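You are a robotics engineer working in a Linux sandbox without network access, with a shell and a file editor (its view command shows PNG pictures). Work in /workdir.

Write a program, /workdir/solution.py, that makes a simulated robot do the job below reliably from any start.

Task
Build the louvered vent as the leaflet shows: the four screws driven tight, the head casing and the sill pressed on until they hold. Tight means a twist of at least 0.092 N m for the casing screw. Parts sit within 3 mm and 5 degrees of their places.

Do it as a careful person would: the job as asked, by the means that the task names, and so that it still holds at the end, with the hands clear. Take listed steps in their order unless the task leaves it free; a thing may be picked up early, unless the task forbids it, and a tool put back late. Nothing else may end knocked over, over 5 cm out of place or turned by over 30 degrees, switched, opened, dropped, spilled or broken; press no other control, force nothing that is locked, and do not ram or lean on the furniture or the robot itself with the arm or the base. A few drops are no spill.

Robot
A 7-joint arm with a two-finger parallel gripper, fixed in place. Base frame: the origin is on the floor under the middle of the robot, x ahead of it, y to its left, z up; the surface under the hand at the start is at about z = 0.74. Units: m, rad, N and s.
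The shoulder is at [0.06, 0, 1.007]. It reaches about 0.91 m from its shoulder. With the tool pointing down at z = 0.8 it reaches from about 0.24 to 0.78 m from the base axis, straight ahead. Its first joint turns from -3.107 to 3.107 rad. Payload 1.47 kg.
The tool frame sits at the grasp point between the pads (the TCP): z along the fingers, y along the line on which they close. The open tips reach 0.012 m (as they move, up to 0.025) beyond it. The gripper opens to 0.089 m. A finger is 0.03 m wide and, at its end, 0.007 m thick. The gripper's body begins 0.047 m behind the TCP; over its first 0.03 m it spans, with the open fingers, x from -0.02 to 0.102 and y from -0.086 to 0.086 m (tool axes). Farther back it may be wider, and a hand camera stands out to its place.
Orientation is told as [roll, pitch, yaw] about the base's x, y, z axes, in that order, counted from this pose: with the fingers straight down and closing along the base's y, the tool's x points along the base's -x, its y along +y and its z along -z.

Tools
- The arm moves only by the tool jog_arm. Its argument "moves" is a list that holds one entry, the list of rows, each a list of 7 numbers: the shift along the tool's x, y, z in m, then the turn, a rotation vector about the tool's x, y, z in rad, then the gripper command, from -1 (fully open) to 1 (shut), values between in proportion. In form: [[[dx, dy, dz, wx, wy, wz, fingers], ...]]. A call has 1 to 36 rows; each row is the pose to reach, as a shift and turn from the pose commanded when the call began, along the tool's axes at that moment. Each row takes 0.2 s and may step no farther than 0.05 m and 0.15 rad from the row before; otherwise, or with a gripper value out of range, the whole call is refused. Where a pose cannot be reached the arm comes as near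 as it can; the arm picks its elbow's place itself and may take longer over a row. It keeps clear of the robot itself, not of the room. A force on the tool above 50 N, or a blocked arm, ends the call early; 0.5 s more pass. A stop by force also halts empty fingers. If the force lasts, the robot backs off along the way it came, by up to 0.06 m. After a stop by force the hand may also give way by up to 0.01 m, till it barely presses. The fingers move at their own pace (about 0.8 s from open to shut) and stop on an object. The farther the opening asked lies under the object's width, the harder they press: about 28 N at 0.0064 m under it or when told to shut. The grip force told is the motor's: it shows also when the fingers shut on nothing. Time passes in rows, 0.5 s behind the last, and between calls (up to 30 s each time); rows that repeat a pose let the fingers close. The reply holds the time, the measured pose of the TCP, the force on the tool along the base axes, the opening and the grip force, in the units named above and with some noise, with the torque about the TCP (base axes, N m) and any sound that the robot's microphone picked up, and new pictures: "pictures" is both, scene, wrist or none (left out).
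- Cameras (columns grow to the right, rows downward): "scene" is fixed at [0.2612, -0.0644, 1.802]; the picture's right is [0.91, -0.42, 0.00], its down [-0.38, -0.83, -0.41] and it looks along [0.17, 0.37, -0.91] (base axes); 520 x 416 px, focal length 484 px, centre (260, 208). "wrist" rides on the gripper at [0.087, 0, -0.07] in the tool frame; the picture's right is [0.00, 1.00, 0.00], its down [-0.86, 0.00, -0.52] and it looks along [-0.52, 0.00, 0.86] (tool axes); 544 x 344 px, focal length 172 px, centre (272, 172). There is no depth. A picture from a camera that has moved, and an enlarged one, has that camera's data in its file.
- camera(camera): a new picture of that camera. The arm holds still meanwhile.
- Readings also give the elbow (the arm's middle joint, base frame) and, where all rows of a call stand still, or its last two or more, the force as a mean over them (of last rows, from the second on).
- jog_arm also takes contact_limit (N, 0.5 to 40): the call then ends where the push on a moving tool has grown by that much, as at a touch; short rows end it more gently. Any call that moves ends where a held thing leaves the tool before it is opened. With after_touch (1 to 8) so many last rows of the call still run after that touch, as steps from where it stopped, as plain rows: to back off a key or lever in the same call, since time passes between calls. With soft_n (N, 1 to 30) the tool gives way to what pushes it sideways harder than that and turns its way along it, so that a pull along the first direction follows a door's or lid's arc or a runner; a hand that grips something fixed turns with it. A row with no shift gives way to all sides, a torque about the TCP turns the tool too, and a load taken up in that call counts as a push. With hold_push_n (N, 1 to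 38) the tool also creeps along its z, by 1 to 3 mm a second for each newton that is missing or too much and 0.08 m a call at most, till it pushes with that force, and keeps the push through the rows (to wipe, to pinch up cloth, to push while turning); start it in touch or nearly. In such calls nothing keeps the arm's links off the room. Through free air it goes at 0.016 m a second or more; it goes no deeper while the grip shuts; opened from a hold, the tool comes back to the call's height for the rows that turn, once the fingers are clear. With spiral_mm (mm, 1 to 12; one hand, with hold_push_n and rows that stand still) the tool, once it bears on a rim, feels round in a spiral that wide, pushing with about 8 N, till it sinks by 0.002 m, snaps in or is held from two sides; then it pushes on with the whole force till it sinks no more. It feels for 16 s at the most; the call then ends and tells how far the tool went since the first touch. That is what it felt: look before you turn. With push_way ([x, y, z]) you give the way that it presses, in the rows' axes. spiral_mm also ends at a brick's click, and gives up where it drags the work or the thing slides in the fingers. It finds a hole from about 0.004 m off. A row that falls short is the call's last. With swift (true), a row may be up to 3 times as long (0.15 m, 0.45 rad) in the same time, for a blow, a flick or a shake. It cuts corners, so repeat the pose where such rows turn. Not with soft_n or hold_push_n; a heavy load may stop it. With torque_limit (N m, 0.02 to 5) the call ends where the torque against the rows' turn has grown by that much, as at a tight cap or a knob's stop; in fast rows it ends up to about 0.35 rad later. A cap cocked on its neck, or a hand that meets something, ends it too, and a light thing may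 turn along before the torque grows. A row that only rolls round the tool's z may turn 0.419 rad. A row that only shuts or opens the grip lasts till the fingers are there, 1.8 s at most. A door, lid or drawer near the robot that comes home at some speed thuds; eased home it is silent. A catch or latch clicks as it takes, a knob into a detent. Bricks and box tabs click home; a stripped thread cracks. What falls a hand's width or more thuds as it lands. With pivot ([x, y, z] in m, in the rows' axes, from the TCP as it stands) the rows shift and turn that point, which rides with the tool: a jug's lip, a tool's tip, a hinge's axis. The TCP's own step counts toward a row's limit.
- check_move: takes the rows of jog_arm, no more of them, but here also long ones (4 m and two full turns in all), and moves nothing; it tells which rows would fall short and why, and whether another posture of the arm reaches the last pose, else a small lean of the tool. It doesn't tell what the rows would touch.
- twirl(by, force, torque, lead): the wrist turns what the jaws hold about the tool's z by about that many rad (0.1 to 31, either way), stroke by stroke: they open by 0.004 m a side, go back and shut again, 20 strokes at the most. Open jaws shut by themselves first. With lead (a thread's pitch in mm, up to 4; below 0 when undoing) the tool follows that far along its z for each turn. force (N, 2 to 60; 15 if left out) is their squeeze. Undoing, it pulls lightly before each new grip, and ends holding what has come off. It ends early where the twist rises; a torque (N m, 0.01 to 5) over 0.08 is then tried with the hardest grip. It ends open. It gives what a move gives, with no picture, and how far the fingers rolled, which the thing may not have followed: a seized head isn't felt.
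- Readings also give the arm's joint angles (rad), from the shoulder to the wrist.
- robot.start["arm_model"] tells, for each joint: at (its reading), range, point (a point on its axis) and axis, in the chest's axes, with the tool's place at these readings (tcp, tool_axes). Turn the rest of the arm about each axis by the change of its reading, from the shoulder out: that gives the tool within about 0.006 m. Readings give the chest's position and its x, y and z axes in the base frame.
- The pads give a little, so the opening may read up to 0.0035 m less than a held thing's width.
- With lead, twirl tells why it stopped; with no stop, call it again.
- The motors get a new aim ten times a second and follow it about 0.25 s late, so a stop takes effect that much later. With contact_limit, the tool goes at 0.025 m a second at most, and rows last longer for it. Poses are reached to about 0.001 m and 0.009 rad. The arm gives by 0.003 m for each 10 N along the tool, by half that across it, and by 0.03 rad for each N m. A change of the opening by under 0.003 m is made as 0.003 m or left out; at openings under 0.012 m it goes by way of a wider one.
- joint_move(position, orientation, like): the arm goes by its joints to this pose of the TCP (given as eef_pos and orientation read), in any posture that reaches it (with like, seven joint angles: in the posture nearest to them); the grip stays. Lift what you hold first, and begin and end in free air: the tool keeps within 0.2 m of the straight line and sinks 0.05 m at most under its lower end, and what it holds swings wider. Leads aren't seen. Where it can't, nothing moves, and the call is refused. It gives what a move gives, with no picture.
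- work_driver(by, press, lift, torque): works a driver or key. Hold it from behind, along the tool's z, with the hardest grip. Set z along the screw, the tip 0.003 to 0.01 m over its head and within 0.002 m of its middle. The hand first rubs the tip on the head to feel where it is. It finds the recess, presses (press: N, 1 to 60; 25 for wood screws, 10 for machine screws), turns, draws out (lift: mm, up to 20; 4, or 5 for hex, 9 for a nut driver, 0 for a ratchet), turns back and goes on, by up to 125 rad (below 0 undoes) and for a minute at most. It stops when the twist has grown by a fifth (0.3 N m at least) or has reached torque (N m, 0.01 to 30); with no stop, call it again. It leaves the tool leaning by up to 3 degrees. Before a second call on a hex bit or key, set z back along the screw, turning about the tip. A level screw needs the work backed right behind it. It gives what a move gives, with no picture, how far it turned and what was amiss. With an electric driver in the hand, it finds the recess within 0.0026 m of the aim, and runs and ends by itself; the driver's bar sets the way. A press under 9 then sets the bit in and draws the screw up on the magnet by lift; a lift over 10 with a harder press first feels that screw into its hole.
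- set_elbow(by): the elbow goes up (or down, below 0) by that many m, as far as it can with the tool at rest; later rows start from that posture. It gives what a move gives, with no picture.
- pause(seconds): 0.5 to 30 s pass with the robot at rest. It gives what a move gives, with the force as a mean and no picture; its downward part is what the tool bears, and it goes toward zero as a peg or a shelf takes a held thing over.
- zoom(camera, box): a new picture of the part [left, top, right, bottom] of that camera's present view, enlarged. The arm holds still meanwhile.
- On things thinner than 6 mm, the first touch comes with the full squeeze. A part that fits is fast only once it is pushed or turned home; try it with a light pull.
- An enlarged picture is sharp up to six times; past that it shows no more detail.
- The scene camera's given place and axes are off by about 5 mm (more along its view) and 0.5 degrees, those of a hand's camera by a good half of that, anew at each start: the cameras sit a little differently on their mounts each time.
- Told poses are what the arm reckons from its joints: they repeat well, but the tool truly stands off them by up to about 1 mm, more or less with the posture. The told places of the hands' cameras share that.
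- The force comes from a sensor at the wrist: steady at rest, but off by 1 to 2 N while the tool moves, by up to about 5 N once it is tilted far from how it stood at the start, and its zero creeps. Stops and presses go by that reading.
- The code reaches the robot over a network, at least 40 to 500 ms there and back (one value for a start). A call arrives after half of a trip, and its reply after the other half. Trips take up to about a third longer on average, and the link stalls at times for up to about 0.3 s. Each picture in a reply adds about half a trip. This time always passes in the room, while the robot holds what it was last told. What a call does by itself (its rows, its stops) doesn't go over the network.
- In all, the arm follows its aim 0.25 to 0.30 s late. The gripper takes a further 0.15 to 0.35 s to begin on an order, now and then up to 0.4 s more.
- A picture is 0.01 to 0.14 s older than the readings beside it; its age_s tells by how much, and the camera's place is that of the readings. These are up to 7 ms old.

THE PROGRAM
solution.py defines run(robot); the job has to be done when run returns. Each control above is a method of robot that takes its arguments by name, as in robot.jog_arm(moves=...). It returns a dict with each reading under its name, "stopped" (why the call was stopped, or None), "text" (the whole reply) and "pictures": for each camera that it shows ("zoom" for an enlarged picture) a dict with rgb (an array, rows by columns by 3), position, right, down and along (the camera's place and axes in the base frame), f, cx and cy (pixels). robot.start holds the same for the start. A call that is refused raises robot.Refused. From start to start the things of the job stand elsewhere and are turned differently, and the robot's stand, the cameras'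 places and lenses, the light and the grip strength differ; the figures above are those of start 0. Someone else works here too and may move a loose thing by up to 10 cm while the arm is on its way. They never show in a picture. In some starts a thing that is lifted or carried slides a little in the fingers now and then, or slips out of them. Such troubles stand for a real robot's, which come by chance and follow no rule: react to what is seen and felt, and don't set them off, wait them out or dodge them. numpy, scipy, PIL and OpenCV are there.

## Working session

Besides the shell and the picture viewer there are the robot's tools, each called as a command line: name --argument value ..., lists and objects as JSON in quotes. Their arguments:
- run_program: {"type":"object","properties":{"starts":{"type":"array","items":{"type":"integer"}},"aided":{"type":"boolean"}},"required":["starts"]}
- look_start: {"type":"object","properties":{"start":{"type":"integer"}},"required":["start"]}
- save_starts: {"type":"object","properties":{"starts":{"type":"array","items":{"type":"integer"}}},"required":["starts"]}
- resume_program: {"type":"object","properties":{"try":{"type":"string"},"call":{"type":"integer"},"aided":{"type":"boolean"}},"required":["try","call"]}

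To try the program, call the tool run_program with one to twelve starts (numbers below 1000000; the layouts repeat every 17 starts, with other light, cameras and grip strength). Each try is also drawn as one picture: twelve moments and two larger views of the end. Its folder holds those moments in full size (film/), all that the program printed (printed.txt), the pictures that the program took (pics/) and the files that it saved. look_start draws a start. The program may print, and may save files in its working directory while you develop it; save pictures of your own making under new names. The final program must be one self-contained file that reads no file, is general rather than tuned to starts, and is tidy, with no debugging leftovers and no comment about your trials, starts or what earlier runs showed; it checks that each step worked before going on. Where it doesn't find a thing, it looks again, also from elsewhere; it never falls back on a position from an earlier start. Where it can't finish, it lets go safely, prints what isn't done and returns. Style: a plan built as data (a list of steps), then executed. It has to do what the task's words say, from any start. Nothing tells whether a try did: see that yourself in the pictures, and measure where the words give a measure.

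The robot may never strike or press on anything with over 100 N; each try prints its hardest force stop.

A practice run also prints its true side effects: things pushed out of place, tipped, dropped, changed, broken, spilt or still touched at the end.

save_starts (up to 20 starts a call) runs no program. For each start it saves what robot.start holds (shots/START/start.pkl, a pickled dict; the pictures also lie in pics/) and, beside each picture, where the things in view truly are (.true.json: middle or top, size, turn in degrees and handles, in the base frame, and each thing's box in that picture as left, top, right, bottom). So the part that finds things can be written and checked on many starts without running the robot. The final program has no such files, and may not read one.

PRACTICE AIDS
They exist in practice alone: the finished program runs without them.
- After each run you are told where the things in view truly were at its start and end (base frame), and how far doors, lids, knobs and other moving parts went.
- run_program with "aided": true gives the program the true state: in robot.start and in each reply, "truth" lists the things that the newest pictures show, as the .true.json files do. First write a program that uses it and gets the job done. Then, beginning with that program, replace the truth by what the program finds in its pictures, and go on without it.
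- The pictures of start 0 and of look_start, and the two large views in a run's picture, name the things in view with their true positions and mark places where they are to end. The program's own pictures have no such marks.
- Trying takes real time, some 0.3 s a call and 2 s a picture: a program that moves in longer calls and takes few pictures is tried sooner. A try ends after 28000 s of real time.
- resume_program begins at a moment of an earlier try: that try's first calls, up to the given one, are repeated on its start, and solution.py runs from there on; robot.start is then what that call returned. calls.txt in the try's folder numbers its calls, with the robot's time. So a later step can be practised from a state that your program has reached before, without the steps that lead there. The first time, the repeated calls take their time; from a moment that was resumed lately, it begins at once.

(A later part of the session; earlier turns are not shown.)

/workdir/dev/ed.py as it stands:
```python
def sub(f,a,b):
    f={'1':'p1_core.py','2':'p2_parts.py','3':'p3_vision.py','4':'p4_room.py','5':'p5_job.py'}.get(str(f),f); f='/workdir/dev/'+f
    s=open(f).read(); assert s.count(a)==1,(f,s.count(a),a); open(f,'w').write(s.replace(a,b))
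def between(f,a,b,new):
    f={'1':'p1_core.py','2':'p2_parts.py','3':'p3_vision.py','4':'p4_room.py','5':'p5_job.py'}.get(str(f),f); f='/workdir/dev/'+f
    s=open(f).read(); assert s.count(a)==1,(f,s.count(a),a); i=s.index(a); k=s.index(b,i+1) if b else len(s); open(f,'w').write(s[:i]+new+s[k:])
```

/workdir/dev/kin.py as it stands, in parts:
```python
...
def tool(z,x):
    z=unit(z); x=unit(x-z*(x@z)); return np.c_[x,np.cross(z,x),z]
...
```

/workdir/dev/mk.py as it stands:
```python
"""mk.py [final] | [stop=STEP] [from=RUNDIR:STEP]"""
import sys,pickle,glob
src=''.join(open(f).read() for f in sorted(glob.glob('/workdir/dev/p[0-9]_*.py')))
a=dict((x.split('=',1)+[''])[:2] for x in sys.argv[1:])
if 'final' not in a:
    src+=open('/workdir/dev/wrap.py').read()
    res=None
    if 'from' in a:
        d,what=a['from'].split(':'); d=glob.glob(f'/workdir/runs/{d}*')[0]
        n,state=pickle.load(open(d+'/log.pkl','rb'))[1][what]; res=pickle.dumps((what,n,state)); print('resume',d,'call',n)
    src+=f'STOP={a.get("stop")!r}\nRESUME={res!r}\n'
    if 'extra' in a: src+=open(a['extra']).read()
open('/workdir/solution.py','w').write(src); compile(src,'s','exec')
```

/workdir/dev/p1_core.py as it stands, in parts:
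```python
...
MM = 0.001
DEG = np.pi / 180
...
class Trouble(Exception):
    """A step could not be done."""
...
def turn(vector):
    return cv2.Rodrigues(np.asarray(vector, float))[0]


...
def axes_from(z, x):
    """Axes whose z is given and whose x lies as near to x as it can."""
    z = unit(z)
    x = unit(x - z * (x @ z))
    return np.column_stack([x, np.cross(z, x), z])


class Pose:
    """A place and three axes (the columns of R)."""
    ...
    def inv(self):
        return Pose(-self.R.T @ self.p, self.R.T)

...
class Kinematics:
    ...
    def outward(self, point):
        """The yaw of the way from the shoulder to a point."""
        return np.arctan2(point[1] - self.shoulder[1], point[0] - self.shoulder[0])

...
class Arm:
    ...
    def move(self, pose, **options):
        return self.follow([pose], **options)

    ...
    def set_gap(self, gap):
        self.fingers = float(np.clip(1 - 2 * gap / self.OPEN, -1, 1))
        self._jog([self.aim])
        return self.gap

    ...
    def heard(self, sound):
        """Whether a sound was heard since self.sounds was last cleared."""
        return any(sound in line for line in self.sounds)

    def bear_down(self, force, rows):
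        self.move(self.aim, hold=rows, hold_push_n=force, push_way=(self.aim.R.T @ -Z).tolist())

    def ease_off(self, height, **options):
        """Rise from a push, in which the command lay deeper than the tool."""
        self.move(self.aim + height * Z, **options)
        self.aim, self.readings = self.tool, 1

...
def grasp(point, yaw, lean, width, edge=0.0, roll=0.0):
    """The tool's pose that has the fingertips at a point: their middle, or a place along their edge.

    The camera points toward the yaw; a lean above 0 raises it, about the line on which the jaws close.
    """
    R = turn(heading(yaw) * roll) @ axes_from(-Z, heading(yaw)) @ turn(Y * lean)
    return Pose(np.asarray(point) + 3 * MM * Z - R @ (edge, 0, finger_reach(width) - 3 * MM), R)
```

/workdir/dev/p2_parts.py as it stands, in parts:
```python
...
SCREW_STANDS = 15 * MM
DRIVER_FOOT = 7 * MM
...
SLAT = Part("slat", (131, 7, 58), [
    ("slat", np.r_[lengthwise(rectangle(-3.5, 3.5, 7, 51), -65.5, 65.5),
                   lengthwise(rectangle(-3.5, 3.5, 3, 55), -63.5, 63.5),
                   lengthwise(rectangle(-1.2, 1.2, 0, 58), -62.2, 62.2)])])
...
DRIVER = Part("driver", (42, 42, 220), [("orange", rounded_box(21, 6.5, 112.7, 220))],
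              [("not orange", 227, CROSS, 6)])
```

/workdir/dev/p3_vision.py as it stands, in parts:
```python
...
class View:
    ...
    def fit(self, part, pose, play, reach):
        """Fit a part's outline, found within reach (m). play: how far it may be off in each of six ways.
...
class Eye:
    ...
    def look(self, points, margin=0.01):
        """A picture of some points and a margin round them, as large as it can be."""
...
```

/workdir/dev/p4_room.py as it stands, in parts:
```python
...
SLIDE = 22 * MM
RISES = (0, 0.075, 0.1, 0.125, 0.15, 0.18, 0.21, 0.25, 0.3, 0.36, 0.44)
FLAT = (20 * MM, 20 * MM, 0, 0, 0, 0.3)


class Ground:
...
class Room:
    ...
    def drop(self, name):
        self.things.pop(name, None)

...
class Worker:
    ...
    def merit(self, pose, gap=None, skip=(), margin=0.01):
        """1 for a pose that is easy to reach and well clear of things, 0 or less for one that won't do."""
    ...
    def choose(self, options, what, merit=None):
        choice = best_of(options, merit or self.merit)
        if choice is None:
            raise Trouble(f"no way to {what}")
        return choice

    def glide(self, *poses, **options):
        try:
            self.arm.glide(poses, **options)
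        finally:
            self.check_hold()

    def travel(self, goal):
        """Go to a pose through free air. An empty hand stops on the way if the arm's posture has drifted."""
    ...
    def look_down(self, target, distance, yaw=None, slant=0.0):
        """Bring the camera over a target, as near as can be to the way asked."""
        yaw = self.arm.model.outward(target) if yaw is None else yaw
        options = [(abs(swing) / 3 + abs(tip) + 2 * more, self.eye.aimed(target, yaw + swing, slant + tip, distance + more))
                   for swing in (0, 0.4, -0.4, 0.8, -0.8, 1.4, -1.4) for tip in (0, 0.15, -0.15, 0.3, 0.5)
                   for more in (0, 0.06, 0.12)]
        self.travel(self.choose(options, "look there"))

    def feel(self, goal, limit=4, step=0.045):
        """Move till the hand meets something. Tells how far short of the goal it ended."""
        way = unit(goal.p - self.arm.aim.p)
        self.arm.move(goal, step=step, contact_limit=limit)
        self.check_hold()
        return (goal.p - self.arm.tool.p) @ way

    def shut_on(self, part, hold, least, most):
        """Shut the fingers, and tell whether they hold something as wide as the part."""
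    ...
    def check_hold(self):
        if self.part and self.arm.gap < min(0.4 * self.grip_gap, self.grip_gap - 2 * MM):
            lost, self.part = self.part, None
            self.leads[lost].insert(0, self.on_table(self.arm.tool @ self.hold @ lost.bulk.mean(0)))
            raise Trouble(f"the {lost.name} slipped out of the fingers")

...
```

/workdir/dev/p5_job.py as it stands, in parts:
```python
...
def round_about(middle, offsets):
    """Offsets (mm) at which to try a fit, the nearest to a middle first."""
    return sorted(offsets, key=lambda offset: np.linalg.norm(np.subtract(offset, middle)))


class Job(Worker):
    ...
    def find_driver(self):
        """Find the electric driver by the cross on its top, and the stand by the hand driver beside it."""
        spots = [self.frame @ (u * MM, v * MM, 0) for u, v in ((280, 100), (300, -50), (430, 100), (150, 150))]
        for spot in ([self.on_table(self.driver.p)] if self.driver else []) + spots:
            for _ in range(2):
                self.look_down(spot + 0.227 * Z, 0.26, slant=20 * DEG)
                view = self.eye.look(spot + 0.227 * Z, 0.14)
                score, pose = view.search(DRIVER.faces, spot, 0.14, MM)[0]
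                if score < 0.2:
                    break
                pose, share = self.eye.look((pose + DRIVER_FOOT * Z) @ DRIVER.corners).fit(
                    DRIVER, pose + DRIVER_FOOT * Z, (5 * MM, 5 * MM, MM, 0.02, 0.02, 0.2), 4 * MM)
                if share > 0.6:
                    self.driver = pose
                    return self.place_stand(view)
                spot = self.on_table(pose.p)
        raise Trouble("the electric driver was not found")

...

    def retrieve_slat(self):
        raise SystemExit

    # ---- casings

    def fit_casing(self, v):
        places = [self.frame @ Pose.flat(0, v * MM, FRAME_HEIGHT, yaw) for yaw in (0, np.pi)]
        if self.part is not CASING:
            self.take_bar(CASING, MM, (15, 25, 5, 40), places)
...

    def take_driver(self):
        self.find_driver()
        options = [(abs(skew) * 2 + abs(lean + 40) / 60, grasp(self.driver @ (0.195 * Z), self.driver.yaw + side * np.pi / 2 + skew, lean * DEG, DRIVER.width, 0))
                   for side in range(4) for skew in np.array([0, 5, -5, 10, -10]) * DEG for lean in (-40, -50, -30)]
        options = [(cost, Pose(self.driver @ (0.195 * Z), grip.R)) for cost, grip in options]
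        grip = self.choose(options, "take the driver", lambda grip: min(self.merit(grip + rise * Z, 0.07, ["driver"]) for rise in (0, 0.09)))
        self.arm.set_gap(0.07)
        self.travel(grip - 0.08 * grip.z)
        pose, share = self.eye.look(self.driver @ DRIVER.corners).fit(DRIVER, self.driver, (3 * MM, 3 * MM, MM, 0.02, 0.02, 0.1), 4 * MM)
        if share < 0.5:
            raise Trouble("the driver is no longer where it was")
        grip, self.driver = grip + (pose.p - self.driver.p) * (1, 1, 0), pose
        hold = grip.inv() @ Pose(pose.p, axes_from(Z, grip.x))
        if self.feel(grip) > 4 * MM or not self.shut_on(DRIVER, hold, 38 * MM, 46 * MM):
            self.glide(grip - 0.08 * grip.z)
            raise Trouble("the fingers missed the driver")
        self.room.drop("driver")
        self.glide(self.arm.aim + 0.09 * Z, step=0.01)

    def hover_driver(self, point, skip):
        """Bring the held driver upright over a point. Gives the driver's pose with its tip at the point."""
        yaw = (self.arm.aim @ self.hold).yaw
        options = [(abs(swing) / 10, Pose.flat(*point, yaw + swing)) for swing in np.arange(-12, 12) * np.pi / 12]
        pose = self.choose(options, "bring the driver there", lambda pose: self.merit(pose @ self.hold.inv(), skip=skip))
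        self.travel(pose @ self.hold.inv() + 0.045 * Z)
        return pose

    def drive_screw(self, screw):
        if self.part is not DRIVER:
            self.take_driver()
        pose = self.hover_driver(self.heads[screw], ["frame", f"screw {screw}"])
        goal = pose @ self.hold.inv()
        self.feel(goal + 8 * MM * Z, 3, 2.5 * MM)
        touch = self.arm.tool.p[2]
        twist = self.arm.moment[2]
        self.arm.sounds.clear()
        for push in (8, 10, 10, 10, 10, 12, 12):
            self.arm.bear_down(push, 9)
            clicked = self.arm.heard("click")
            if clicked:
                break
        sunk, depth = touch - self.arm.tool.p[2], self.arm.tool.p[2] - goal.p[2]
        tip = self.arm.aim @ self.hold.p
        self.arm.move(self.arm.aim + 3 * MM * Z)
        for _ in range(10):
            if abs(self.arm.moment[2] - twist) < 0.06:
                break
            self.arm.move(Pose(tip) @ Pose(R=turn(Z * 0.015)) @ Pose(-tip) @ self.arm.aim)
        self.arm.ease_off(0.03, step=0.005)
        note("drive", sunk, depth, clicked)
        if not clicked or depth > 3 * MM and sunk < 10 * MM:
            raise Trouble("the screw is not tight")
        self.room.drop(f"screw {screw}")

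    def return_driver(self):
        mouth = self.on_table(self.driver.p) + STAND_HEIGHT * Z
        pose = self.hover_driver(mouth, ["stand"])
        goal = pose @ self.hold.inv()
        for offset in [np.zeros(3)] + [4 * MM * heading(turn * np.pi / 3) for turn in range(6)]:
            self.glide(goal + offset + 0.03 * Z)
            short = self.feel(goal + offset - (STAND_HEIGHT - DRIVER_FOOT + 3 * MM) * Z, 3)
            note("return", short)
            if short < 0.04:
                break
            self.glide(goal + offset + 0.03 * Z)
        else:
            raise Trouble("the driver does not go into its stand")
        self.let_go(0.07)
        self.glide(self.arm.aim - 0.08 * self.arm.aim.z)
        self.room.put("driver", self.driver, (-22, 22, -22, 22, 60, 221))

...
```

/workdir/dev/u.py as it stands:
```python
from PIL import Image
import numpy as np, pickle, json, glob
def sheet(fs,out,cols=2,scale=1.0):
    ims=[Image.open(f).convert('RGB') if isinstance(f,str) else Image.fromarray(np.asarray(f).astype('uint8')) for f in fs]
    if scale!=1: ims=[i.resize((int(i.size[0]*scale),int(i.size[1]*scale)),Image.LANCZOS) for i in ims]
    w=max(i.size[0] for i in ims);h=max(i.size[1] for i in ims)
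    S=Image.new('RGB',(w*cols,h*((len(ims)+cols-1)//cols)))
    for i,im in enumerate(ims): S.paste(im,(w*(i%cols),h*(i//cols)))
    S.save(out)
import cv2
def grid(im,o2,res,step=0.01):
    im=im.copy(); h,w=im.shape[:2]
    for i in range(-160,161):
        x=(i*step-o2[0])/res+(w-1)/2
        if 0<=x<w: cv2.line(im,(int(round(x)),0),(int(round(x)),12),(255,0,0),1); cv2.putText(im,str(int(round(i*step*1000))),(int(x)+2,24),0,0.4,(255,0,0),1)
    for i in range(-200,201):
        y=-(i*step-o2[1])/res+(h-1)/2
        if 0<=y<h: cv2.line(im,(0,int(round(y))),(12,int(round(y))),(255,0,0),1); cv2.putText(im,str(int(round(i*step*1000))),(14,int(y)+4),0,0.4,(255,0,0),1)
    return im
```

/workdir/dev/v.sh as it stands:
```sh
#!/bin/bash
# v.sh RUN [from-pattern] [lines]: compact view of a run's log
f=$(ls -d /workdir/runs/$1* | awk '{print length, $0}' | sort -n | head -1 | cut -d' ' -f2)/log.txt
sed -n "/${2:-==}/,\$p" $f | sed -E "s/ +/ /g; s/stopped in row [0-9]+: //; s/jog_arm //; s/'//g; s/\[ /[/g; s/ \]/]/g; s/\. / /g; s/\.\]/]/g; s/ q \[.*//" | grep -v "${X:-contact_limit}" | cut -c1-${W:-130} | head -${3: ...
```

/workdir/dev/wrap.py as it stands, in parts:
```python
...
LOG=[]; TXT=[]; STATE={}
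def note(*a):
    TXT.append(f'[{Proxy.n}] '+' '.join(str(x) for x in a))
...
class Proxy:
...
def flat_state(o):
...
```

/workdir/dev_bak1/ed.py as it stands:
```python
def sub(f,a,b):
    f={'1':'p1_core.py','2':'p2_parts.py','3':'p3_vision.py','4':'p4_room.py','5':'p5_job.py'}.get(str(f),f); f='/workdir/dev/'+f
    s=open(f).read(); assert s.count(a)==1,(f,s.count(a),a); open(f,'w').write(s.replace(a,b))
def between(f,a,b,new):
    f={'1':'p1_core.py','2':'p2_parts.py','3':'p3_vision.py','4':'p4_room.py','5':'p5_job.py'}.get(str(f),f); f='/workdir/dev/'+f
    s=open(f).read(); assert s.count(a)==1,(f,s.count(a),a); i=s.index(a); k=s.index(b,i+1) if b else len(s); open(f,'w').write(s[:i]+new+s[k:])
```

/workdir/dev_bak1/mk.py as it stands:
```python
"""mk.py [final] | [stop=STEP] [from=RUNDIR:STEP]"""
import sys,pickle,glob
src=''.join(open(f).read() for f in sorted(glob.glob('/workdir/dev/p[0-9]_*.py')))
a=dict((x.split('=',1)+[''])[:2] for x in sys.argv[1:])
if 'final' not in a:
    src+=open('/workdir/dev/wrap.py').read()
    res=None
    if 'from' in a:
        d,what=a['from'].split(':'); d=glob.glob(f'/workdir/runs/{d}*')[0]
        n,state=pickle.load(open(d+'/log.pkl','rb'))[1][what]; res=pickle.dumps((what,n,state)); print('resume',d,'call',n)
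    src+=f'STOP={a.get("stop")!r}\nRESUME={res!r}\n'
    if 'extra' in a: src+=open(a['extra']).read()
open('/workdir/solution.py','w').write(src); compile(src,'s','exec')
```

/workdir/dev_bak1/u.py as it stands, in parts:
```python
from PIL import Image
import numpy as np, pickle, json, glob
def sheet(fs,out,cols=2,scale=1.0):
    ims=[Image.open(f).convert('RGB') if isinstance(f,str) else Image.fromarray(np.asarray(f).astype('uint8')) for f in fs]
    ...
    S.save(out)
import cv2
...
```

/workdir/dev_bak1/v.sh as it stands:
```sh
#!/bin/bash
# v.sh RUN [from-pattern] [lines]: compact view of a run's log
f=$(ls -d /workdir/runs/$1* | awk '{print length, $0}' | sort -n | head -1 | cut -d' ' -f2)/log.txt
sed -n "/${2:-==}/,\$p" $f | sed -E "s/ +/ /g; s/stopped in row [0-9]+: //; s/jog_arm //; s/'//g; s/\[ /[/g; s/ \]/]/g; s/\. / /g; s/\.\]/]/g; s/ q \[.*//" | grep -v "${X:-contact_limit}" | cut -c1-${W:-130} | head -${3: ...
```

```bash
cd /workdir/dev; cat > e_.py <<'EOF'
from ed import *
between(5,"    def take_driver(self):","    def hover_driver",'''    def take_driver(self):
        self.find_driver()
        middle, options = self.driver @ (0.195 * Z), []
        for side, skew, lean in product(range(4), (0, 5, -5, 10, -10), (-40, -50, -30)):
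            hand = grasp(middle, self.driver.yaw + (90 * side + skew) * DEG, lean * DEG, DRIVER.width)
            options.append((abs(skew) / 30 + abs(lean + 40) / 60, Pose(middle, hand.R)))
        grip = self.choose(options, "take the driver",
                           lambda grip: min(self.merit(grip + rise * Z, 0.07, ["driver"]) for rise in (0, 0.09)))
        self.arm.set_gap(0.07)
        self.travel(grip - 0.08 * grip.z)
        pose, share = self.eye.look(self.driver @ DRIVER.corners).fit(DRIVER, self.driver, STANDING, 4 * MM)
        if share < 0.5 or np.linalg.norm(pose.p - self.driver.p) > 7 * MM:
            raise Trouble("the driver is no longer where it was")
        hold = grip.inv() @ Pose(self.driver.p, axes_from(Z, grip.x))
        if self.feel(grip) > 4 * MM or not self.shut_on(DRIVER, hold, 38 * MM, 46 * MM):
            self.glide(grip - 0.08 * grip.z)
            raise Trouble("the fingers missed the driver")
        self.room.drop("driver")
        self.glide(self.arm.aim + 0.09 * Z, step=0.01)

''')
sub(5,"DRIVER, pose + DRIVER_FOOT * Z, (5 * MM, 5 * MM, MM, 0.02, 0.02, 0.2), 4 * MM)","DRIVER, pose + DRIVER_FOOT * Z, STANDING, 4 * MM)")
sub(4,"FLAT = (20 * MM, 20 * MM, 0, 0, 0, 0.3)\n","FLAT = (20 * MM, 20 * MM, 0, 0, 0, 0.3)\nSTANDING = (5 * MM, 5 * MM, MM, 0.02, 0.02, 0.2)\n")
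between(5,"    def drive_screw(self, screw):","    def return_driver",'''    def run_driver(self):
        """Press the driver down, which runs it, till its clutch clicks or it sinks no more. Tells which."""
        twist, still = self.arm.moment[2], 0
        self.arm.sounds.clear()
        for push in (8, 10, 10, 10, 10, 12, 12, 12):
            height = self.arm.tool.p[2]
            self.arm.bear_down(push, 9)
            still = still + 1 if height - self.arm.tool.p[2] < 0.5 * MM else 0
            if self.arm.heard("click") or still == 3:
                break
        tip = Pose(self.arm.aim @ self.hold.p)
        self.arm.move(self.arm.aim + 3 * MM * Z)
        for _ in range(10):
            if abs(self.arm.moment[2] - twist) < 0.06:
                break
            self.arm.move(tip @ Pose(R=turn(Z * 0.015)) @ tip.inv() @ self.arm.aim)
        self.arm.ease_off(0.03, step=0.005)
        self.check_hold()
        return self.arm.heard("click")

    def drive_screw(self, screw):
        if self.part is not DRIVER:
            self.take_driver()
        pose = self.hover_driver(self.heads[screw], ["frame", f"screw {screw}"])
        for offset in self.bit_offsets:
            goal = pose @ Pose(np.r_[offset, 0] * MM) @ self.hold.inv()
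            self.glide(goal + (SCREW_STANDS + SLIDE) * Z)
            touch = self.feel(goal + 8 * MM * Z, 3, 2.5 * MM) + 8 * MM
            note("drive", offset, touch)
            if touch > 9.5 * MM and self.run_driver():
                self.bit_offsets = round_about(offset, self.bit_offsets)
                return self.room.drop(f"screw {screw}")
            self.glide(goal + (SCREW_STANDS + SLIDE) * Z)
        raise Trouble("the screw is not tight")

''')
sub(5,'''    def retrieve_slat(self):
        raise SystemExit
''','''    def retrieve_slat(self):
        spot = self.leads[SLAT][0] + 0.03 * Z
        self.arm.set_gap(0.085); o=self.arm.model.outward(spot)
        for swing,slant in ((0,0),(0,30),(70,30),(-70,30)):
            self.look_down(spot,0.3,o+swing*DEG,slant*DEG); self.eye.look(spot,0.14)
            LOG.append(dict(kind='survey',n=Proxy.n,tag=0,spot=spot,state=flat_state(self)))
        raise SystemExit
''')
EOF
python3 e_.py; python3 mk.py; grep -h "drive 0\|feel short" /workdir/runs/036_start4/log.txt | tail -0; for d in /workdir/runs/03[0-4]*; do grep -h "drive 0" $d/log.txt; done | head -20
```

```text
[465] PRINT drive 0.007444641970365082 0.0014460315465857354 True
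[489] PRINT drive 0.008243526104349632 0.0012460315465858685 True
[503] PRINT drive 0.01265613710794532 0.0014460315465857354 True
[516] PRINT drive 0.014555842365972325 0.0014460315465857354 True
[465] drive 0.013164285642194018 0.0009612463802114446 True
[477] drive 0.012163026982291776 0.0008612463802113446 True
[490] drive 0.012152298955433745 0.0010612463802114336 True
[502] drive 0.012160391587245387 0.0009612463802114446 True
[483] drive 0.013672406969586905 0.0003714682625242105 True
[497] drive 0.011376381058188357 0.0003714682625242105 True
[510] drive 0.010966360039233921 0.0004714682625241995 True
[523] drive 0.011372342814864468 0.00017146826252423253 Truegrep: /workdir/runs/034_start0/log.txt: No such file or directory
```

run_program --starts '[4,5,6,7,8,9]' --aided true

```text
start 4: the program ran to its end; ended at 870 s after 489 calls; force stops 0; side effects: none; picture: runs/039_start4/film.png
truly, at the start (base frame, m): louver slat middle [0.126, 0.409, 0.774], turned 45.0 degrees; louver slat middle [0.146, 0.428, 0.774], turned 45.0 degrees; louver slat middle [0.166, 0.448, 0.774], turned 45.0 degrees; louver slat middle [0.185, 0.468, 0.774], turned 45.0 degrees; louver slat middle [0.205, 0.488, 0.774], turned 45.0 degrees; louver slat middle [0.225, 0.508, 0.774], turned 45.0 degrees; louver slat middle [0.245, 0.527, 0.774], turned 45.0 degrees; louver slat middle [0.265, 0.547, 0.774], turned 45.0 degrees; louver slat middle [0.284, 0.567, 0.774], turned 45.0 degrees; side casing middle [0.31, 0.173, 0.746], turned -39.0 degrees; side casing middle [0.379, 0.218, 0.746], turned -45.0 degrees; head casing middle [0.54, 0.049, 0.755], turned 116.0 degrees; dark sill middle [0.633, -0.005, 0.753], turned -37.0 degrees
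truly, at the end (base frame, m): louver slat middle [0.383, 0.401, 0.767], turned 135.0 degrees; louver slat middle [0.542, 0.243, 0.767], turned 135.0 degrees; louver slat middle [0.522, 0.263, 0.767], turned -45.0 degrees; louver slat middle [0.502, 0.283, 0.767], turned -45.0 degrees; louver slat middle [0.482, 0.302, 0.767], turned -45.0 degrees; louver slat middle [0.462, 0.322, 0.767], turned -45.0 degrees; louver slat middle [0.443, 0.342, 0.767], turned -45.0 degrees; louver slat middle [0.423, 0.361, 0.767], turned -45.0 degrees; louver slat middle [0.404, 0.382, 0.767], turned -45.0 degrees; side casing middle [0.41, 0.27, 0.796], turned 135.0 degrees; side casing middle [0.515, 0.374, 0.796], turned -45.0 degrees; head casing middle [0.54, 0.049, 0.755], turned 116.0 degrees; dark sill middle [0.633, -0.005, 0.753], turned -37.0 degrees; casing screw middle [0.865, 0.097, 0.743], turned -46.0 degrees; casing screw middle [0.589, 0.3, 0.803], turned 101.0 degrees; cross screwdriver middle [0.737, 0.122, 0.841], turned -44.0 degrees
truly, parts that move: way bar (green end pushed in: it drives in; red: o slides from -5 (shut) to 5 (open) mm: 5 at the start, 5 to 5 on the way, 5 at the end; electric cross screwdriver shaft turns from 0 (shut) to 360 (open) degrees: -0 at the start, -0 to -0 on the way, -0 at the end
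[415] stand screw 4: no way to take the screw
[436] stand screw 4: no way to take the screw
[457] stand screw 4: no way to take the screw
[462] stand screw 4: no way to take the screw
[483] stand screw 4: no way to take the screw
[488] stand screw 4: no way to take the screw
[489] Not done: stand screw 4 and the steps after it

start 5: the program ran to its end; ended at 1245 s after 798 calls; force stops 0; side effects: vent drivers power is still touched; picture: runs/039_start5/film.png
truly, at the start (base frame, m): louver slat middle [0.161, 0.444, 0.774], turned 45.0 degrees; louver slat middle [0.181, 0.464, 0.774], turned 45.0 degrees; louver slat middle [0.201, 0.484, 0.774], turned 45.0 degrees; louver slat middle [0.221, 0.503, 0.774], turned 45.0 degrees; louver slat middle [0.24, 0.523, 0.774], turned 45.0 degrees; louver slat middle [0.26, 0.543, 0.774], turned 45.0 degrees; louver slat middle [0.28, 0.563, 0.774], turned 45.0 degrees; louver slat middle [0.3, 0.583, 0.774], turned 45.0 degrees; louver slat middle [0.32, 0.602, 0.774], turned 45.0 degrees; side casing middle [0.328, 0.215, 0.746], turned -47.0 degrees; side casing middle [0.345, 0.295, 0.746], turned -48.0 degrees; head casing middle [0.591, 0.105, 0.755], turned -45.0 degrees; dark sill middle [0.695, 0.054, 0.753], turned -45.0 degrees; casing screw middle [0.683, -0.151, 0.743], turned 60.0 degrees; vent frame middle [0.499, 0.357, 0.769], turned -45.0 degrees; vent leaflet middle [0.619, 0.549, 0.873], turned -41.0 degrees
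truly, at the end (base frame, m): louver slat middle [0.418, 0.436, 0.767], turned -45.0 degrees; louver slat middle [0.577, 0.278, 0.767], turned -45.0 degrees; louver slat middle [0.557, 0.298, 0.767], turned -45.0 degrees; louver slat middle [0.538, 0.318, 0.767], turned -45.0 degrees; louver slat middle [0.518, 0.338, 0.767], turned -45.0 degrees; louver slat middle [0.498, 0.357, 0.767], turned -45.0 degrees; louver slat middle [0.478, 0.377, 0.767], turned -45.0 degrees; louver slat middle [0.458, 0.397, 0.767], turned -45.0 degrees; louver slat middle [0.438, 0.417, 0.767], turned -45.0 degrees; side casing middle [0.446, 0.305, 0.796], turned -45.0 degrees; side casing middle [0.55, 0.41, 0.796], turned 135.0 degrees; head casing middle [0.591, 0.105, 0.755], turned -45.0 degrees; dark sill middle [0.695, 0.054, 0.753], turned -45.0 degrees; casing screw middle [0.625, 0.335, 0.803], turned -43.0 degrees; electric cross screwdriver middle [0.484, 0.489, 0.999], turned -77.0 degrees; way bar (green end pushed in: it drives in; red: o middle [0.489, 0.49, 0.948], slid to 0.005 (shut -0.005, open 0.005)
truly, parts that move: way bar (green end pushed in: it drives in; red: o slides from -5 (shut) to 5 (open) mm: 5 at the start, 5 to 5 on the way, 5 at the end; electric cross screwdriver shaft turns from 0 (shut) to 360 (open) degrees: -0 at the start, -0 to -0 on the way, -0 at the end
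[531] drive screw 1: the screw is not tight
[605] drive screw 1: the screw is not tight
[653] drive screw 1: the screw is not tight
[701] drive screw 1: the screw is not tight
[749] drive screw 1: the screw is not tight
[797] drive screw 1: the screw is not tight
[798] Not done: drive screw 1 and the steps after it

start 6: the program ran to its end; ended at 1009 s after 622 calls; force stops 0; side effects: none; picture: runs/039_start6/film.png
truly, at the start (base frame, m): louver slat middle [0.091, 0.515, 0.774], turned 45.0 degrees; louver slat middle [0.11, 0.535, 0.774], turned 45.0 degrees; louver slat middle [0.13, 0.554, 0.774], turned 45.0 degrees; louver slat middle [0.15, 0.574, 0.774], turned 45.0 degrees; louver slat middle [0.17, 0.594, 0.774], turned 45.0 degrees; louver slat middle [0.19, 0.614, 0.774], turned 45.0 degrees; louver slat middle [0.209, 0.634, 0.774], turned 45.0 degrees; louver slat middle [0.229, 0.653, 0.774], turned 45.0 degrees; louver slat middle [0.249, 0.673, 0.774], turned 45.0 degrees; side casing middle [0.197, 0.334, 0.746], turned -47.0 degrees; side casing middle [0.365, 0.277, 0.746], turned -50.0 degrees; head casing middle [0.54, 0.151, 0.755], turned -43.0 degrees; dark sill middle [0.56, 0.09, 0.753], turned -46.0 degrees; vent frame middle [0.428, 0.428, 0.769], turned -45.0 degrees
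truly, at the end (base frame, m): louver slat middle [0.349, 0.508, 0.767], turned -45.0 degrees; louver slat middle [0.507, 0.35, 0.767], turned -45.0 degrees; louver slat middle [0.487, 0.369, 0.767], turned -45.0 degrees; louver slat middle [0.467, 0.389, 0.767], turned -45.0 degrees; louver slat middle [0.447, 0.409, 0.767], turned -45.0 degrees; louver slat middle [0.428, 0.428, 0.767], turned -45.0 degrees; louver slat middle [0.408, 0.448, 0.767], turned -45.0 degrees; louver slat middle [0.388, 0.468, 0.767], turned -45.0 degrees; louver slat middle [0.368, 0.488, 0.767], turned -45.0 degrees; side casing middle [0.375, 0.375, 0.796], turned -45.0 degrees; side casing middle [0.48, 0.481, 0.796], turned 135.0 degrees; head casing middle [0.545, 0.312, 0.805], turned -45.0 degrees; dark sill middle [0.317, 0.538, 0.804], turned -45.0 degrees; casing screw middle [0.45, 0.302, 0.793], turned 22.0 degrees; casing screw middle [0.301, 0.45, 0.793], turned 40.0 degrees; casing screw middle [0.554, 0.407, 0.793], turned 107.0 degrees
truly, parts that move: way bar (green end pushed in: it drives in; red: o slides from -5 (shut) to 5 (open) mm: 5 at the start, 5 to 5 on the way, 5 at the end; electric cross screwdriver shaft turns from 0 (shut) to 360 (open) degrees: -1839.2 at the start, -7561 to -1839.2 on the way, -7561 at the end
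[622] The vent is built.

start 7: the program ran to its end; ended at 209 s after 129 calls; force stops 0; side effects: none; picture: runs/039_start7/film.png
truly, at the start (base frame, m): louver slat middle [0.126, 0.409, 0.774], turned 45.0 degrees; louver slat middle [0.146, 0.428, 0.774], turned 45.0 degrees; louver slat middle [0.166, 0.448, 0.774], turned 45.0 degrees; louver slat middle [0.185, 0.468, 0.774], turned 45.0 degrees; louver slat middle [0.205, 0.488, 0.774], turned 45.0 degrees; louver slat middle [0.225, 0.508, 0.774], turned 45.0 degrees; louver slat middle [0.245, 0.527, 0.774], turned 45.0 degrees; louver slat middle [0.265, 0.547, 0.774], turned 45.0 degrees; louver slat middle [0.284, 0.567, 0.774], turned 45.0 degrees; side casing middle [0.306, 0.164, 0.746], turned -45.0 degrees; side casing middle [0.34, 0.254, 0.746], turned -48.0 degrees; head casing middle [0.555, 0.053, 0.755], turned -45.0 degrees; dark sill middle [0.654, 0.06, 0.753], turned -47.0 degrees; vent frame middle [0.463, 0.322, 0.769], turned -45.0 degrees; electric cross screwdriver middle [0.773, 0.228, 0.899], turned -35.0 degrees; vent leaflet middle [0.588, 0.598, 0.873], turned -42.0 degrees
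truly, at the end (base frame, m): louver slat middle [0.146, 0.428, 0.774], turned 45.0 degrees; louver slat middle [0.166, 0.448, 0.774], turned 45.0 degrees; louver slat middle [0.185, 0.468, 0.774], turned 45.0 degrees; louver slat middle [0.205, 0.488, 0.774], turned 45.0 degrees; louver slat middle [0.225, 0.508, 0.774], turned 45.0 degrees; louver slat middle [0.453, 0.314, 0.772], turned -135.0 degrees; louver slat middle [0.423, 0.361, 0.767], turned -45.0 degrees; louver slat middle [0.403, 0.381, 0.767], turned -45.0 degrees; side casing middle [0.306, 0.164, 0.746], turned -45.0 degrees; side casing middle [0.34, 0.254, 0.746], turned -48.0 degrees; head casing middle [0.555, 0.053, 0.755], turned -45.0 degrees; dark sill middle [0.654, 0.06, 0.753], turned -47.0 degrees; casing screw middle [0.483, 0.128, 0.743], turned -41.0 degrees; casing screw middle [0.474, 0.055, 0.743], turned -121.0 degrees; vent frame middle [0.462, 0.322, 0.769], turned -45.0 degrees; vent leaflet middle [0.588, 0.598, 0.873], turned -42.0 degrees
truly, parts that move: way bar (green end pushed in: it drives in; red: o slides from -5 (shut) to 5 (open) mm: 5 at the start, 5 to 5 on the way, 5 at the end
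[116] slat 3: the slat is not home in its grooves
[129] exit

start 8: the program ran to its end; ended at 1359 s after 802 calls; force stops 0; side effects: vent drivers power is still touched; picture: runs/039_start8/film.png
truly, at the start (base frame, m): louver slat middle [0.428, 0.45, 0.774], turned 0.0 degrees; louver slat middle [0.456, 0.45, 0.774], turned 0.0 degrees; louver slat middle [0.484, 0.45, 0.774], turned 0.0 degrees; louver slat middle [0.512, 0.45, 0.774], turned 0.0 degrees; louver slat middle [0.54, 0.45, 0.774], turned 0.0 degrees; louver slat middle [0.568, 0.45, 0.774], turned 0.0 degrees; louver slat middle [0.596, 0.45, 0.774], turned 0.0 degrees; louver slat middle [0.624, 0.45, 0.774], turned 0.0 degrees; louver slat middle [0.652, 0.45, 0.774], turned 0.0 degrees; side casing middle [0.366, 0.27, 0.746], turned 92.0 degrees; side casing middle [0.45, 0.17, 0.746], turned -99.0 degrees; head casing middle [0.515, -0.089, 0.755], turned -100.0 degrees; dark sill middle [0.381, -0.256, 0.753], turned 11.0 degrees; casing screw middle [0.461, -0.223, 0.743], turned 162.0 degrees; casing screw middle [0.411, -0.003, 0.743], turned 147.0 degrees; vent frame middle [0.605, 0.15, 0.769], turned -90.0 degrees
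truly, at the end (base frame, m): louver slat middle [0.604, 0.262, 0.767], turned -90.0 degrees; louver slat middle [0.604, 0.038, 0.767], turned -90.0 degrees; louver slat middle [0.605, 0.066, 0.767], turned -90.0 degrees; louver slat middle [0.604, 0.094, 0.767], turned -90.0 degrees; louver slat middle [0.605, 0.122, 0.767], turned -90.0 degrees; louver slat middle [0.604, 0.15, 0.767], turned -90.0 degrees; louver slat middle [0.604, 0.178, 0.767], turned -90.0 degrees; louver slat middle [0.604, 0.206, 0.767], turned -90.0 degrees; louver slat middle [0.604, 0.234, 0.767], turned -90.0 degrees; side casing middle [0.53, 0.15, 0.796], turned -90.0 degrees; side casing middle [0.678, 0.15, 0.796], turned 90.0 degrees; head casing middle [0.515, -0.089, 0.755], turned -100.0 degrees; dark sill middle [0.381, -0.256, 0.753], turned 11.0 degrees; casing screw middle [0.678, 0.044, 0.793], turned -144.0 degrees; casing screw middle [0.678, 0.254, 0.793], turned 60.0 degrees; casing screw middle [0.53, 0.044, 0.795], turned 16.0 degrees
truly, parts that move: way bar (green end pushed in: it drives in; red: o slides from -5 (shut) to 5 (open) mm: 5 at the start, 5 to 5 on the way, 5 at the end
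[552] drive screw 4: the screw is not tight
[600] drive screw 4: the screw is not tight
[657] drive screw 4: the screw is not tight
[705] drive screw 4: the screw is not tight
[753] drive screw 4: the screw is not tight
[801] drive screw 4: the screw is not tight
[802] Not done: drive screw 4 and the steps after it

start 9: the program ran to its end; ended at 1622 s after 888 calls; force stops 0; side effects: vent drivers power is still touched; picture: runs/039_start9/film.png
truly, at the start (base frame, m): louver slat middle [0.378, 0.15, 0.774], turned 0.0 degrees; louver slat middle [0.406, 0.15, 0.774], turned 0.0 degrees; louver slat middle [0.434, 0.15, 0.774], turned 0.0 degrees; louver slat middle [0.462, 0.15, 0.774], turned 0.0 degrees; louver slat middle [0.49, 0.15, 0.774], turned 0.0 degrees; louver slat middle [0.518, 0.15, 0.774], turned 0.0 degrees; louver slat middle [0.546, 0.15, 0.774], turned 0.0 degrees; louver slat middle [0.574, 0.15, 0.774], turned 0.0 degrees; louver slat middle [0.602, 0.15, 0.774], turned 0.0 degrees; side casing middle [0.346, -0.115, 0.746], turned -91.0 degrees; side casing middle [0.409, -0.129, 0.746], turned -87.0 degrees; head casing middle [0.43, -0.404, 0.755], turned -90.0 degrees; dark sill middle [0.402, -0.501, 0.753], turned 92.0 degrees; casing screw middle [0.521, -0.606, 0.743], turned -66.0 degrees
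truly, at the end (base frame, m): louver slat middle [0.555, -0.262, 0.767], turned 90.0 degrees; louver slat middle [0.555, -0.234, 0.767], turned 90.0 degrees; louver slat middle [0.555, -0.206, 0.767], turned -90.0 degrees; louver slat middle [0.555, -0.178, 0.767], turned -90.0 degrees; louver slat middle [0.554, -0.15, 0.767], turned -90.0 degrees; louver slat middle [0.554, -0.122, 0.767], turned -90.0 degrees; louver slat middle [0.555, -0.095, 0.767], turned -90.0 degrees; louver slat middle [0.555, -0.066, 0.767], turned -90.0 degrees; side casing middle [0.481, -0.15, 0.796], turned -90.0 degrees; side casing middle [0.629, -0.15, 0.796], turned -90.0 degrees; head casing middle [0.43, -0.404, 0.755], turned -90.0 degrees; dark sill middle [0.402, -0.501, 0.753], turned 92.0 degrees; casing screw middle [0.629, -0.255, 0.793], turned -164.0 degrees; electric cross screwdriver middle [0.483, -0.257, 1.013], turned -76.0 degrees; way bar (green end pushed in: it drives in; red: o middle [0.477, -0.253, 0.963], slid to 0.005 (shut -0.005, open 0.005); electric cross screwdriver shaft middle [0.481, -0.245, 0.91], turned to -5626.4 degrees (shut 0.0, open 360.0)
truly, parts that move: way bar (green end pushed in: it drives in; red: o slides from -5 (shut) to 5 (open) mm: 5 at the start, 5 to 5 on the way, 5 at the end; electric cross screwdriver shaft turns from 0 (shut) to 360 (open) degrees: -0 at the start, -5626.4 to -0 on the way, -5626.4 at the end
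[441] stand screw 3: the screw is no longer where it was
[647] drive screw 4: the screw is not tight
[695] drive screw 4: the screw is not tight
[743] drive screw 4: the screw is not tight
[791] drive screw 4: the screw is not tight
[839] drive screw 4: the screw is not tight
[887] drive screw 4: the screw is not tight
[888] Not done: drive screw 4 and the steps after it
```

```bash
cd /workdir/dev; X="hold_push\|contact_limit" ./v.sh 039_start5 "drive screw 1" 24;  X="hold_push\|contact_limit" ./v.sh 039_start8 "drive screw 1" 60;  X="hold_push\|contact_limit" ./v.sh 039_start9 "drive screw 1" 50
```

```text
[464] == drive screw 1 t 701.2
[466] search not orange [(0.34, 281, 121)]
[467] fit driver share 0.68 at [280.3 122.1 7.3] d [1.4 0.3 0.3] [0.1 -0.2 3.6]
[467] search not blue [(0.53, 362, 120)]
[471] fit driver share 0.79 at [281.2 121.6 6.5] d [-0.4 -0.8 -0.8] [-0.3 -0.6 -0.1]
[472] feel short -0.4 tcp [280.2 122.2 202.6]
[473] shut driver True 42.1 tool z [1 64 -76]
[474] TRUTH shut driver d(tool) [-25.8 -0.8 -32.9] tilt 0 exp 0 dyaw 0 gap 42.1
[479] TRUTH refit driver d(tool) [-25.7 -0.5 -32.7] tilt 0 exp 0 dyaw -1 gap 42.1
[481] feel short -0.1 tcp [-105 73.3 265.9]
[481] drive (0, 0) 0.007855902404493829
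[484] feel short 1.1 tcp [-106.2 71.2 267.1]
[484] drive (2.5, 0) 0.009055717492785754
[487] feel short 0.5 tcp [-104.6 75.3 266.5]
[487] drive (-2.5, 0) 0.008458853359945454
[490] feel short 0.2 tcp [-103 71.9 266.2]
[490] drive (0, 2.6) 0.00815606510018596
[493] feel short 0.5 tcp [-107.6 74.6 266.5]
[493] drive (0, -2.6) 0.008455524621841525
[496] feel short -0.8 tcp [-104 70.1 265.2]
[496] drive (2.5, 2.6) 0.007155513199560062
[499] feel short -0.5 tcp [-108.2 72.9 265.5]
[499] drive (2.5, -2.6) 0.007454264537497306
[502] feel short -0.0 tcp [-101.6 74.4 266]
[437] == drive screw 1 t 734.6
[439] search not orange [(0.36, 315, 154)]
[440] fit driver share 0.97 at [314.8 154.8 7.4] d [0.5 -0.6 0.4] [-0.2 -0.1 -6.4]
[440] search not blue [(0.46, 390, 117)]
[444] fit driver share 1.00 at [314.1 152.8 7.6] d [-0.3 2.1 0.1] [-0.2 0.3 -0.4]
[445] feel short -0.9 tcp [315.1 154.8 201.7]
[446] shut driver True 43.7 tool z [26 43 -87]
[447] TRUTH shut driver d(tool) [-21.3 -0.5 -35.3] tilt 0 exp 0 dyaw 3 gap 43.7
[450] TRUTH refit driver d(tool) [-20.9 -0.5 -35] tilt 1 exp 0 dyaw 2 gap 42.8
[452] feel short 7.7 tcp [-104.6 74 273.7]
[452] drive (0, 0) 0.015744007082933765
[460] == drive screw 2 t 781.7
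[462] TRUTH refit driver d(tool) [-20.7 -0.4 -35.3] tilt 1 exp 0 dyaw 1 gap 42.0
[464] feel short 5.5 tcp [106.2 73 271.5]
[464] drive (0, 0) 0.013549326351115644
[472] == drive screw 3 t 804.3
[474] TRUTH refit driver d(tool) [-20.4 -0.7 -35.8] tilt 1 exp 0 dyaw 1 gap 42.0
[476] feel short 5.5 tcp [-104.7 -74.3 271.4]
[476] drive (0, 0) 0.013450498301167834
[493] FOLLOW fell short
[493] == drive screw 4 t 837.3
[495] TRUTH refit driver d(tool) [-18.2 -0.3 -35.2] tilt 4 exp 0 dyaw 0 gap 42.4
[497] feel short 0.4 tcp [105 -75.3 266.4]
[497] drive (0, 0) 0.008445418133876595
[500] feel short -0.4 tcp [104.2 -77.8 265.6]
[500] drive (2.5, 0) 0.007642239276526446
[503] feel short -0.3 tcp [107 -73.1 265.7]
[503] drive (-2.5, 0) 0.0077437340749074044
[506] feel short -0.5 tcp [107.6 -76.2 265.5]
[506] drive (0, 2.6) 0.007543626060012764
[509] feel short 0.2 tcp [103.4 -73.6 266.2]
[509] drive (0, -2.6) 0.008243261310411849
[512] feel short 0.5 tcp [106.5 -78.6 266.5]
[512] drive (2.5, 2.6) 0.008544459658101312
[515] feel short 0.5 tcp [102 -75.8 266.5]
[515] drive (2.5, -2.6) 0.008543872957753497
[518] feel short 0.6 tcp [109.1 -74.2 266.6]
[518] drive (-2.5, 2.6) 0.008644312790745522
[521] feel short 0.3 tcp [105.1 -71.5 266.3]
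[521] drive (-2.5, -2.6) 0.008341503456068619
[524] feel short -0.1 tcp [102.9 -79.1 265.9]
[524] drive (5, 0) 0.007943514905169795
[527] feel short 8.3 tcp [107.9 -71.2 274.3]
[527] drive (-5, 0) 0.01634270198241875
[533] FOLLOW fell short
[536] feel short 0.6 tcp [105.2 -80.3 266.6]
[536] drive (5, 2.6) 0.008643901272147193
[539] feel short -0.3 tcp [100.7 -77.8 265.7]
[539] drive (5, -2.6) 0.007744237629635061
[542] feel short -0.3 tcp [110.1 -73 265.7]
[542] drive (-5, 2.6) 0.00774318580086443
[545] feel short 3.0 tcp [105.9 -69.3 269]
[545] drive (-5, -2.6) 0.011044327441240698
[551] FOLLOW fell short
[552] PRINT drive screw 4: the screw is not tight
[555] TRUTH refit driver d(tool) [-19.1 -0.1 -34.9] tilt 3 exp 0 dyaw 0 gap 42.0
[557] feel short 0.3 tcp [105.8 -74.8 266.3]
[557] drive (0, 0) 0.00834671626254263
[560] feel short 0.3 tcp [104.2 -76.7 266.3]
[560] drive (2.5, 0) 0.008343941368829762
[547] == drive screw 1 t 1009.6
[549] search not orange [(0.26, 268, 62)]
[550] fit driver share 0.79 at [267.6 63.5 7] d [1.7 -0.4 0] [0.1 -0.4 -17.7]
[550] search not blue [(0.46, 350, 67)]
[553] fit driver share 0.87 at [264.6 62.8 7] d [-0.6 3 0] [-0.6 0.3 -1.1]
[554] feel short -0.2 tcp [268.1 62.6 201.7]
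[555] shut driver True 42.0 tool z [64 3 -77]
[556] TRUTH shut driver d(tool) [-27.6 -0.7 -31.6] tilt 1 exp 0 dyaw -0 gap 42.0
[559] TRUTH refit driver d(tool) [-27 -0.7 -31.7] tilt 0 exp 0 dyaw -0 gap 42.0
[561] feel short 5.0 tcp [-104.8 72.7 271]
[561] drive (0, 0) 0.012998922968941241
[569] {} stop: [heard: click] F [-0.8, -1.9, 2.9] M [0.13, 0.12, 0.65] gap 0.042 z 1.0
[572] == drive screw 2 t 1061.5
[574] TRUTH refit driver d(tool) [-27.7 -1.2 -31.7] tilt 0 exp 0 dyaw 0 gap 42.0
[576] feel short 5.1 tcp [105.4 72.8 271.1]
[576] drive (0, 0) 0.013098478678162167
[584] == drive screw 3 t 1085.6
[586] TRUTH refit driver d(tool) [-27.5 -0.8 -31.3] tilt 0 exp 0 dyaw -0 gap 42.0
[588] feel short 3.8 tcp [-104.2 -74.9 269.8]
[588] drive (0, 0) 0.011800679350084334
[600] == drive screw 4 t 1114.2
[601] {} stop: [heard: click] F [-0.1, -1.9, -3.2] M [0.21, -0.03, 0.02] gap 0.042 z 1.0442
[602] TRUTH refit driver d(tool) [-25.2 -1.4 -34.7] tilt 8 exp 0 dyaw 1 gap 42.0
[604] feel short 0.1 tcp [105.8 -75.7 266.1]
[604] drive (0, 0) 0.008101668021738334
[607] feel short -0.4 tcp [103.7 -76.1 265.6]
[607] drive (2.5, 0) 0.007599798773044644
[610] feel short -0.0 tcp [108.4 -75 266]
[610] drive (-2.5, 0) 0.007999075167814663
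[613] feel short -0.6 tcp [106.6 -78.2 265.4]
[613] drive (0, 2.6) 0.00739908139235861
[616] feel short 0.2 tcp [105.5 -73.2 266.2]
[616] drive (0, -2.6) 0.008198403006441661
[619] feel short 0.1 tcp [104.3 -79.3 266.1]
[619] drive (2.5, 2.6) 0.008100694990638618
[622] feel short 0.3 tcp [103.3 -73.5 266.3]
[622] drive (2.5, -2.6) 0.008298821094428942
[625] feel short -0.3 tcp [109.5 -77.3 265.7]
[625] drive (-2.5, 2.6) 0.007698526333522275
[628] feel short 0.3 tcp [108 -72.3 266.3]
[628] drive (-2.5, -2.6) 0.008299064554129107
[631] feel short -0.4 tcp [101.4 -76.7 265.6]
[631] drive (5, 0) 0.007600086042472195
[634] feel short -0.1 tcp [110.3 -73.9 265.9]
[634] drive (-5, 0) 0.007898803777992807
[637] feel short -0.1 tcp [101.9 -79.1 265.9]
[637] drive (5, 2.6) 0.007898629539103082
[640] feel short -0.8 tcp [100.3 -74.3 265.2]
[640] drive (5, -2.6) 0.007199286265947506
[643] feel short -0.1 tcp [112 -76.8 265.9]
```

```bash
cd /workdir/dev; X="contact_limit" W=170 ./v.sh 039_start9 "drive screw 3" 22; X="contact_limit" W=170 ./v.sh 039_start8 "drive screw 3" 24; X=zzz ./v.sh 039_start5 "stand screw 1" 200 | grep -i "head\|feel\|=="|head -40; python3 lg.py 2 039_start5 479 039_start9 602
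```

```text
[584] == drive screw 3 t 1085.6
[586] TRUTH refit driver d(tool) [-27.5 -0.8 -31.3] tilt 0 exp 0 dyaw -0 gap 42.0
[588] feel short 3.8 tcp [-104.2 -74.9 269.8]
[588] drive (0, 0) 0.011800679350084334
[589] {hold_push_n: 8} stop: [] F [-1.3, -2.2, 3.8] M [0.19, 0.28, -0.01] gap 0.042 z 1.008
[590] {hold_push_n: 10} stop: [] F [-1.8, -2.3, 5.2] M [0.21, 0.27, 0.03] gap 0.042 z 1.0048
[591] {hold_push_n: 10} stop: [] F [-1.8, -2.1, 4.6] M [0.19, 0.29, 0.02] gap 0.042 z 1.0007
[592] {hold_push_n: 10} stop: [heard: click] F [-2.0, -2.6, 6.1] M [0.13, 0.25, 0.48] gap 0.042 z 0.9999
[600] == drive screw 4 t 1114.2
[601] {} stop: [heard: click] F [-0.1, -1.9, -3.2] M [0.21, -0.03, 0.02] gap 0.042 z 1.0442
[602] TRUTH refit driver d(tool) [-25.2 -1.4 -34.7] tilt 8 exp 0 dyaw 1 gap 42.0
[604] feel short 0.1 tcp [105.8 -75.7 266.1]
[604] drive (0, 0) 0.008101668021738334
[607] feel short -0.4 tcp [103.7 -76.1 265.6]
[607] drive (2.5, 0) 0.007599798773044644
[610] feel short -0.0 tcp [108.4 -75 266]
[610] drive (-2.5, 0) 0.007999075167814663
[613] feel short -0.6 tcp [106.6 -78.2 265.4]
[613] drive (0, 2.6) 0.00739908139235861
[616] feel short 0.2 tcp [105.5 -73.2 266.2]
[616] drive (0, -2.6) 0.008198403006441661
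[619] feel short 0.1 tcp [104.3 -79.3 266.1]
[472] == drive screw 3 t 804.3
[474] TRUTH refit driver d(tool) [-20.4 -0.7 -35.8] tilt 1 exp 0 dyaw 1 gap 42.0
[476] feel short 5.5 tcp [-104.7 -74.3 271.4]
[476] drive (0, 0) 0.013450498301167834
[477] {hold_push_n: 8} stop: [] F [1.3, -0.5, 4.0] M [-0.04, 0.04, 0.04] gap 0.042 z 1.0103
[478] {hold_push_n: 10} stop: [] F [1.1, -0.6, 5.3] M [-0.07, 0.08, 0.03] gap 0.042 z 1.0073
[479] {hold_push_n: 10} stop: [] F [1.5, -0.8, 5.3] M [-0.13, 0.07, 0.02] gap 0.042 z 1.0037
[480] {hold_push_n: 10} stop: [] F [1.3, -0.8, 6.3] M [-0.15, 0.01, 0.27] gap 0.042 z 1.0004
[481] {hold_push_n: 10} stop: [heard: click] F [1.2, -0.5, 6.0] M [-0.14, -0.01, 0.42] gap 0.042 z 1.0004
[493] FOLLOW fell short
[493] == drive screw 4 t 837.3
[495] TRUTH refit driver d(tool) [-18.2 -0.3 -35.2] tilt 4 exp 0 dyaw 0 gap 42.4
[497] feel short 0.4 tcp [105 -75.3 266.4]
[497] drive (0, 0) 0.008445418133876595
[500] feel short -0.4 tcp [104.2 -77.8 265.6]
[500] drive (2.5, 0) 0.007642239276526446
[503] feel short -0.3 tcp [107 -73.1 265.7]
[503] drive (-2.5, 0) 0.0077437340749074044
[506] feel short -0.5 tcp [107.6 -76.2 265.5]
[506] drive (0, 2.6) 0.007543626060012764
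[509] feel short 0.2 tcp [103.4 -73.6 266.2]
[509] drive (0, -2.6) 0.008243261310411849
[512] feel short 0.5 tcp [106.5 -78.6 266.5]
[512] drive (2.5, 2.6) 0.008544459658101312
[277] == stand screw 1 t 444.7
[291] feel short 3.8 tcp [305.2 -212.4 25.8]
[299] feel short 3.6 tcp [305.9 -211.2 26.7]
[310] feel short 3.9 tcp [305.9 -211.2 25.9]
[317] feel short 4.2 tcp [306.5 -211.3 26.9]
[330] feel short 4.0 tcp [314.9 -215.1 27.3]
[339] feel short -0.0 tcp [-82.7 75.2 95.1]
[343] fit screw head share 0.87 at [-105 74.1 63] d [-0.1 0.2 0] [0 0 0]
[343] == stand screw 2 t 533.1
[352] feel short 4.0 tcp [298.3 -145.7 26]
[359] feel short 3.7 tcp [297.7 -187.5 26.1]
[370] feel short 4.0 tcp [301.6 -196.7 27.3]
[379] feel short -0.6 tcp [126.1 68.3 94.1]
[384] fit screw head share 1.00 at [105 73.7 63] d [-0.4 -0 0] [0 0 0]
[384] == stand screw 3 t 590.5
[395] feel short 3.7 tcp [480 -237.1 25.7]
[402] feel short 3.6 tcp [480 -236.8 26.8]
[413] feel short 4.0 tcp [482.1 -247.4 27.3]
[421] feel short 0.1 tcp [-106.8 -52.2 95.2]
[425] fit screw head share 1.00 at [-105 -73.8 63] d [0.1 0 0] [0 0 0]
[425] == stand screw 4 t 644.8
[434] feel short 3.7 tcp [462 -164.5 25.7]
[441] feel short 3.8 tcp [461 -164.7 25.8]
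[452] feel short 4.2 tcp [467.1 -172.7 27.5]
[460] feel short 0.5 tcp [112.6 -53.4 94.8]
[464] fit screw head share 0.93 at [105.1 -74.3 63] d [-0.2 -0.2 0] [0 0 0]
[464] == drive screw 1 t 701.2
[472] feel short -0.4 tcp [280.2 122.2 202.6]
[481] feel short -0.1 tcp [-105 73.3 265.9]
[484] feel short 1.1 tcp [-106.2 71.2 267.1]
[487] feel short 0.5 tcp [-104.6 75.3 266.5]
[490] feel short 0.2 tcp [-103 71.9 266.2]
[493] feel short 0.5 tcp [-107.6 74.6 266.5]
[496] feel short -0.8 tcp [-104 70.1 265.2]
[499] feel short -0.5 tcp [-108.2 72.9 265.5]
[502] feel short -0.0 tcp [-101.6 74.4 266]
[505] feel short 0.1 tcp [-105.7 76.5 266.1]
[508] feel short 6.9 tcp [-107.3 69.1 272.9]
[518] feel short -0.5 tcp [-101.9 77.7 265.5]
[521] feel short -0.1 tcp [-105 67.6 265.9]
```

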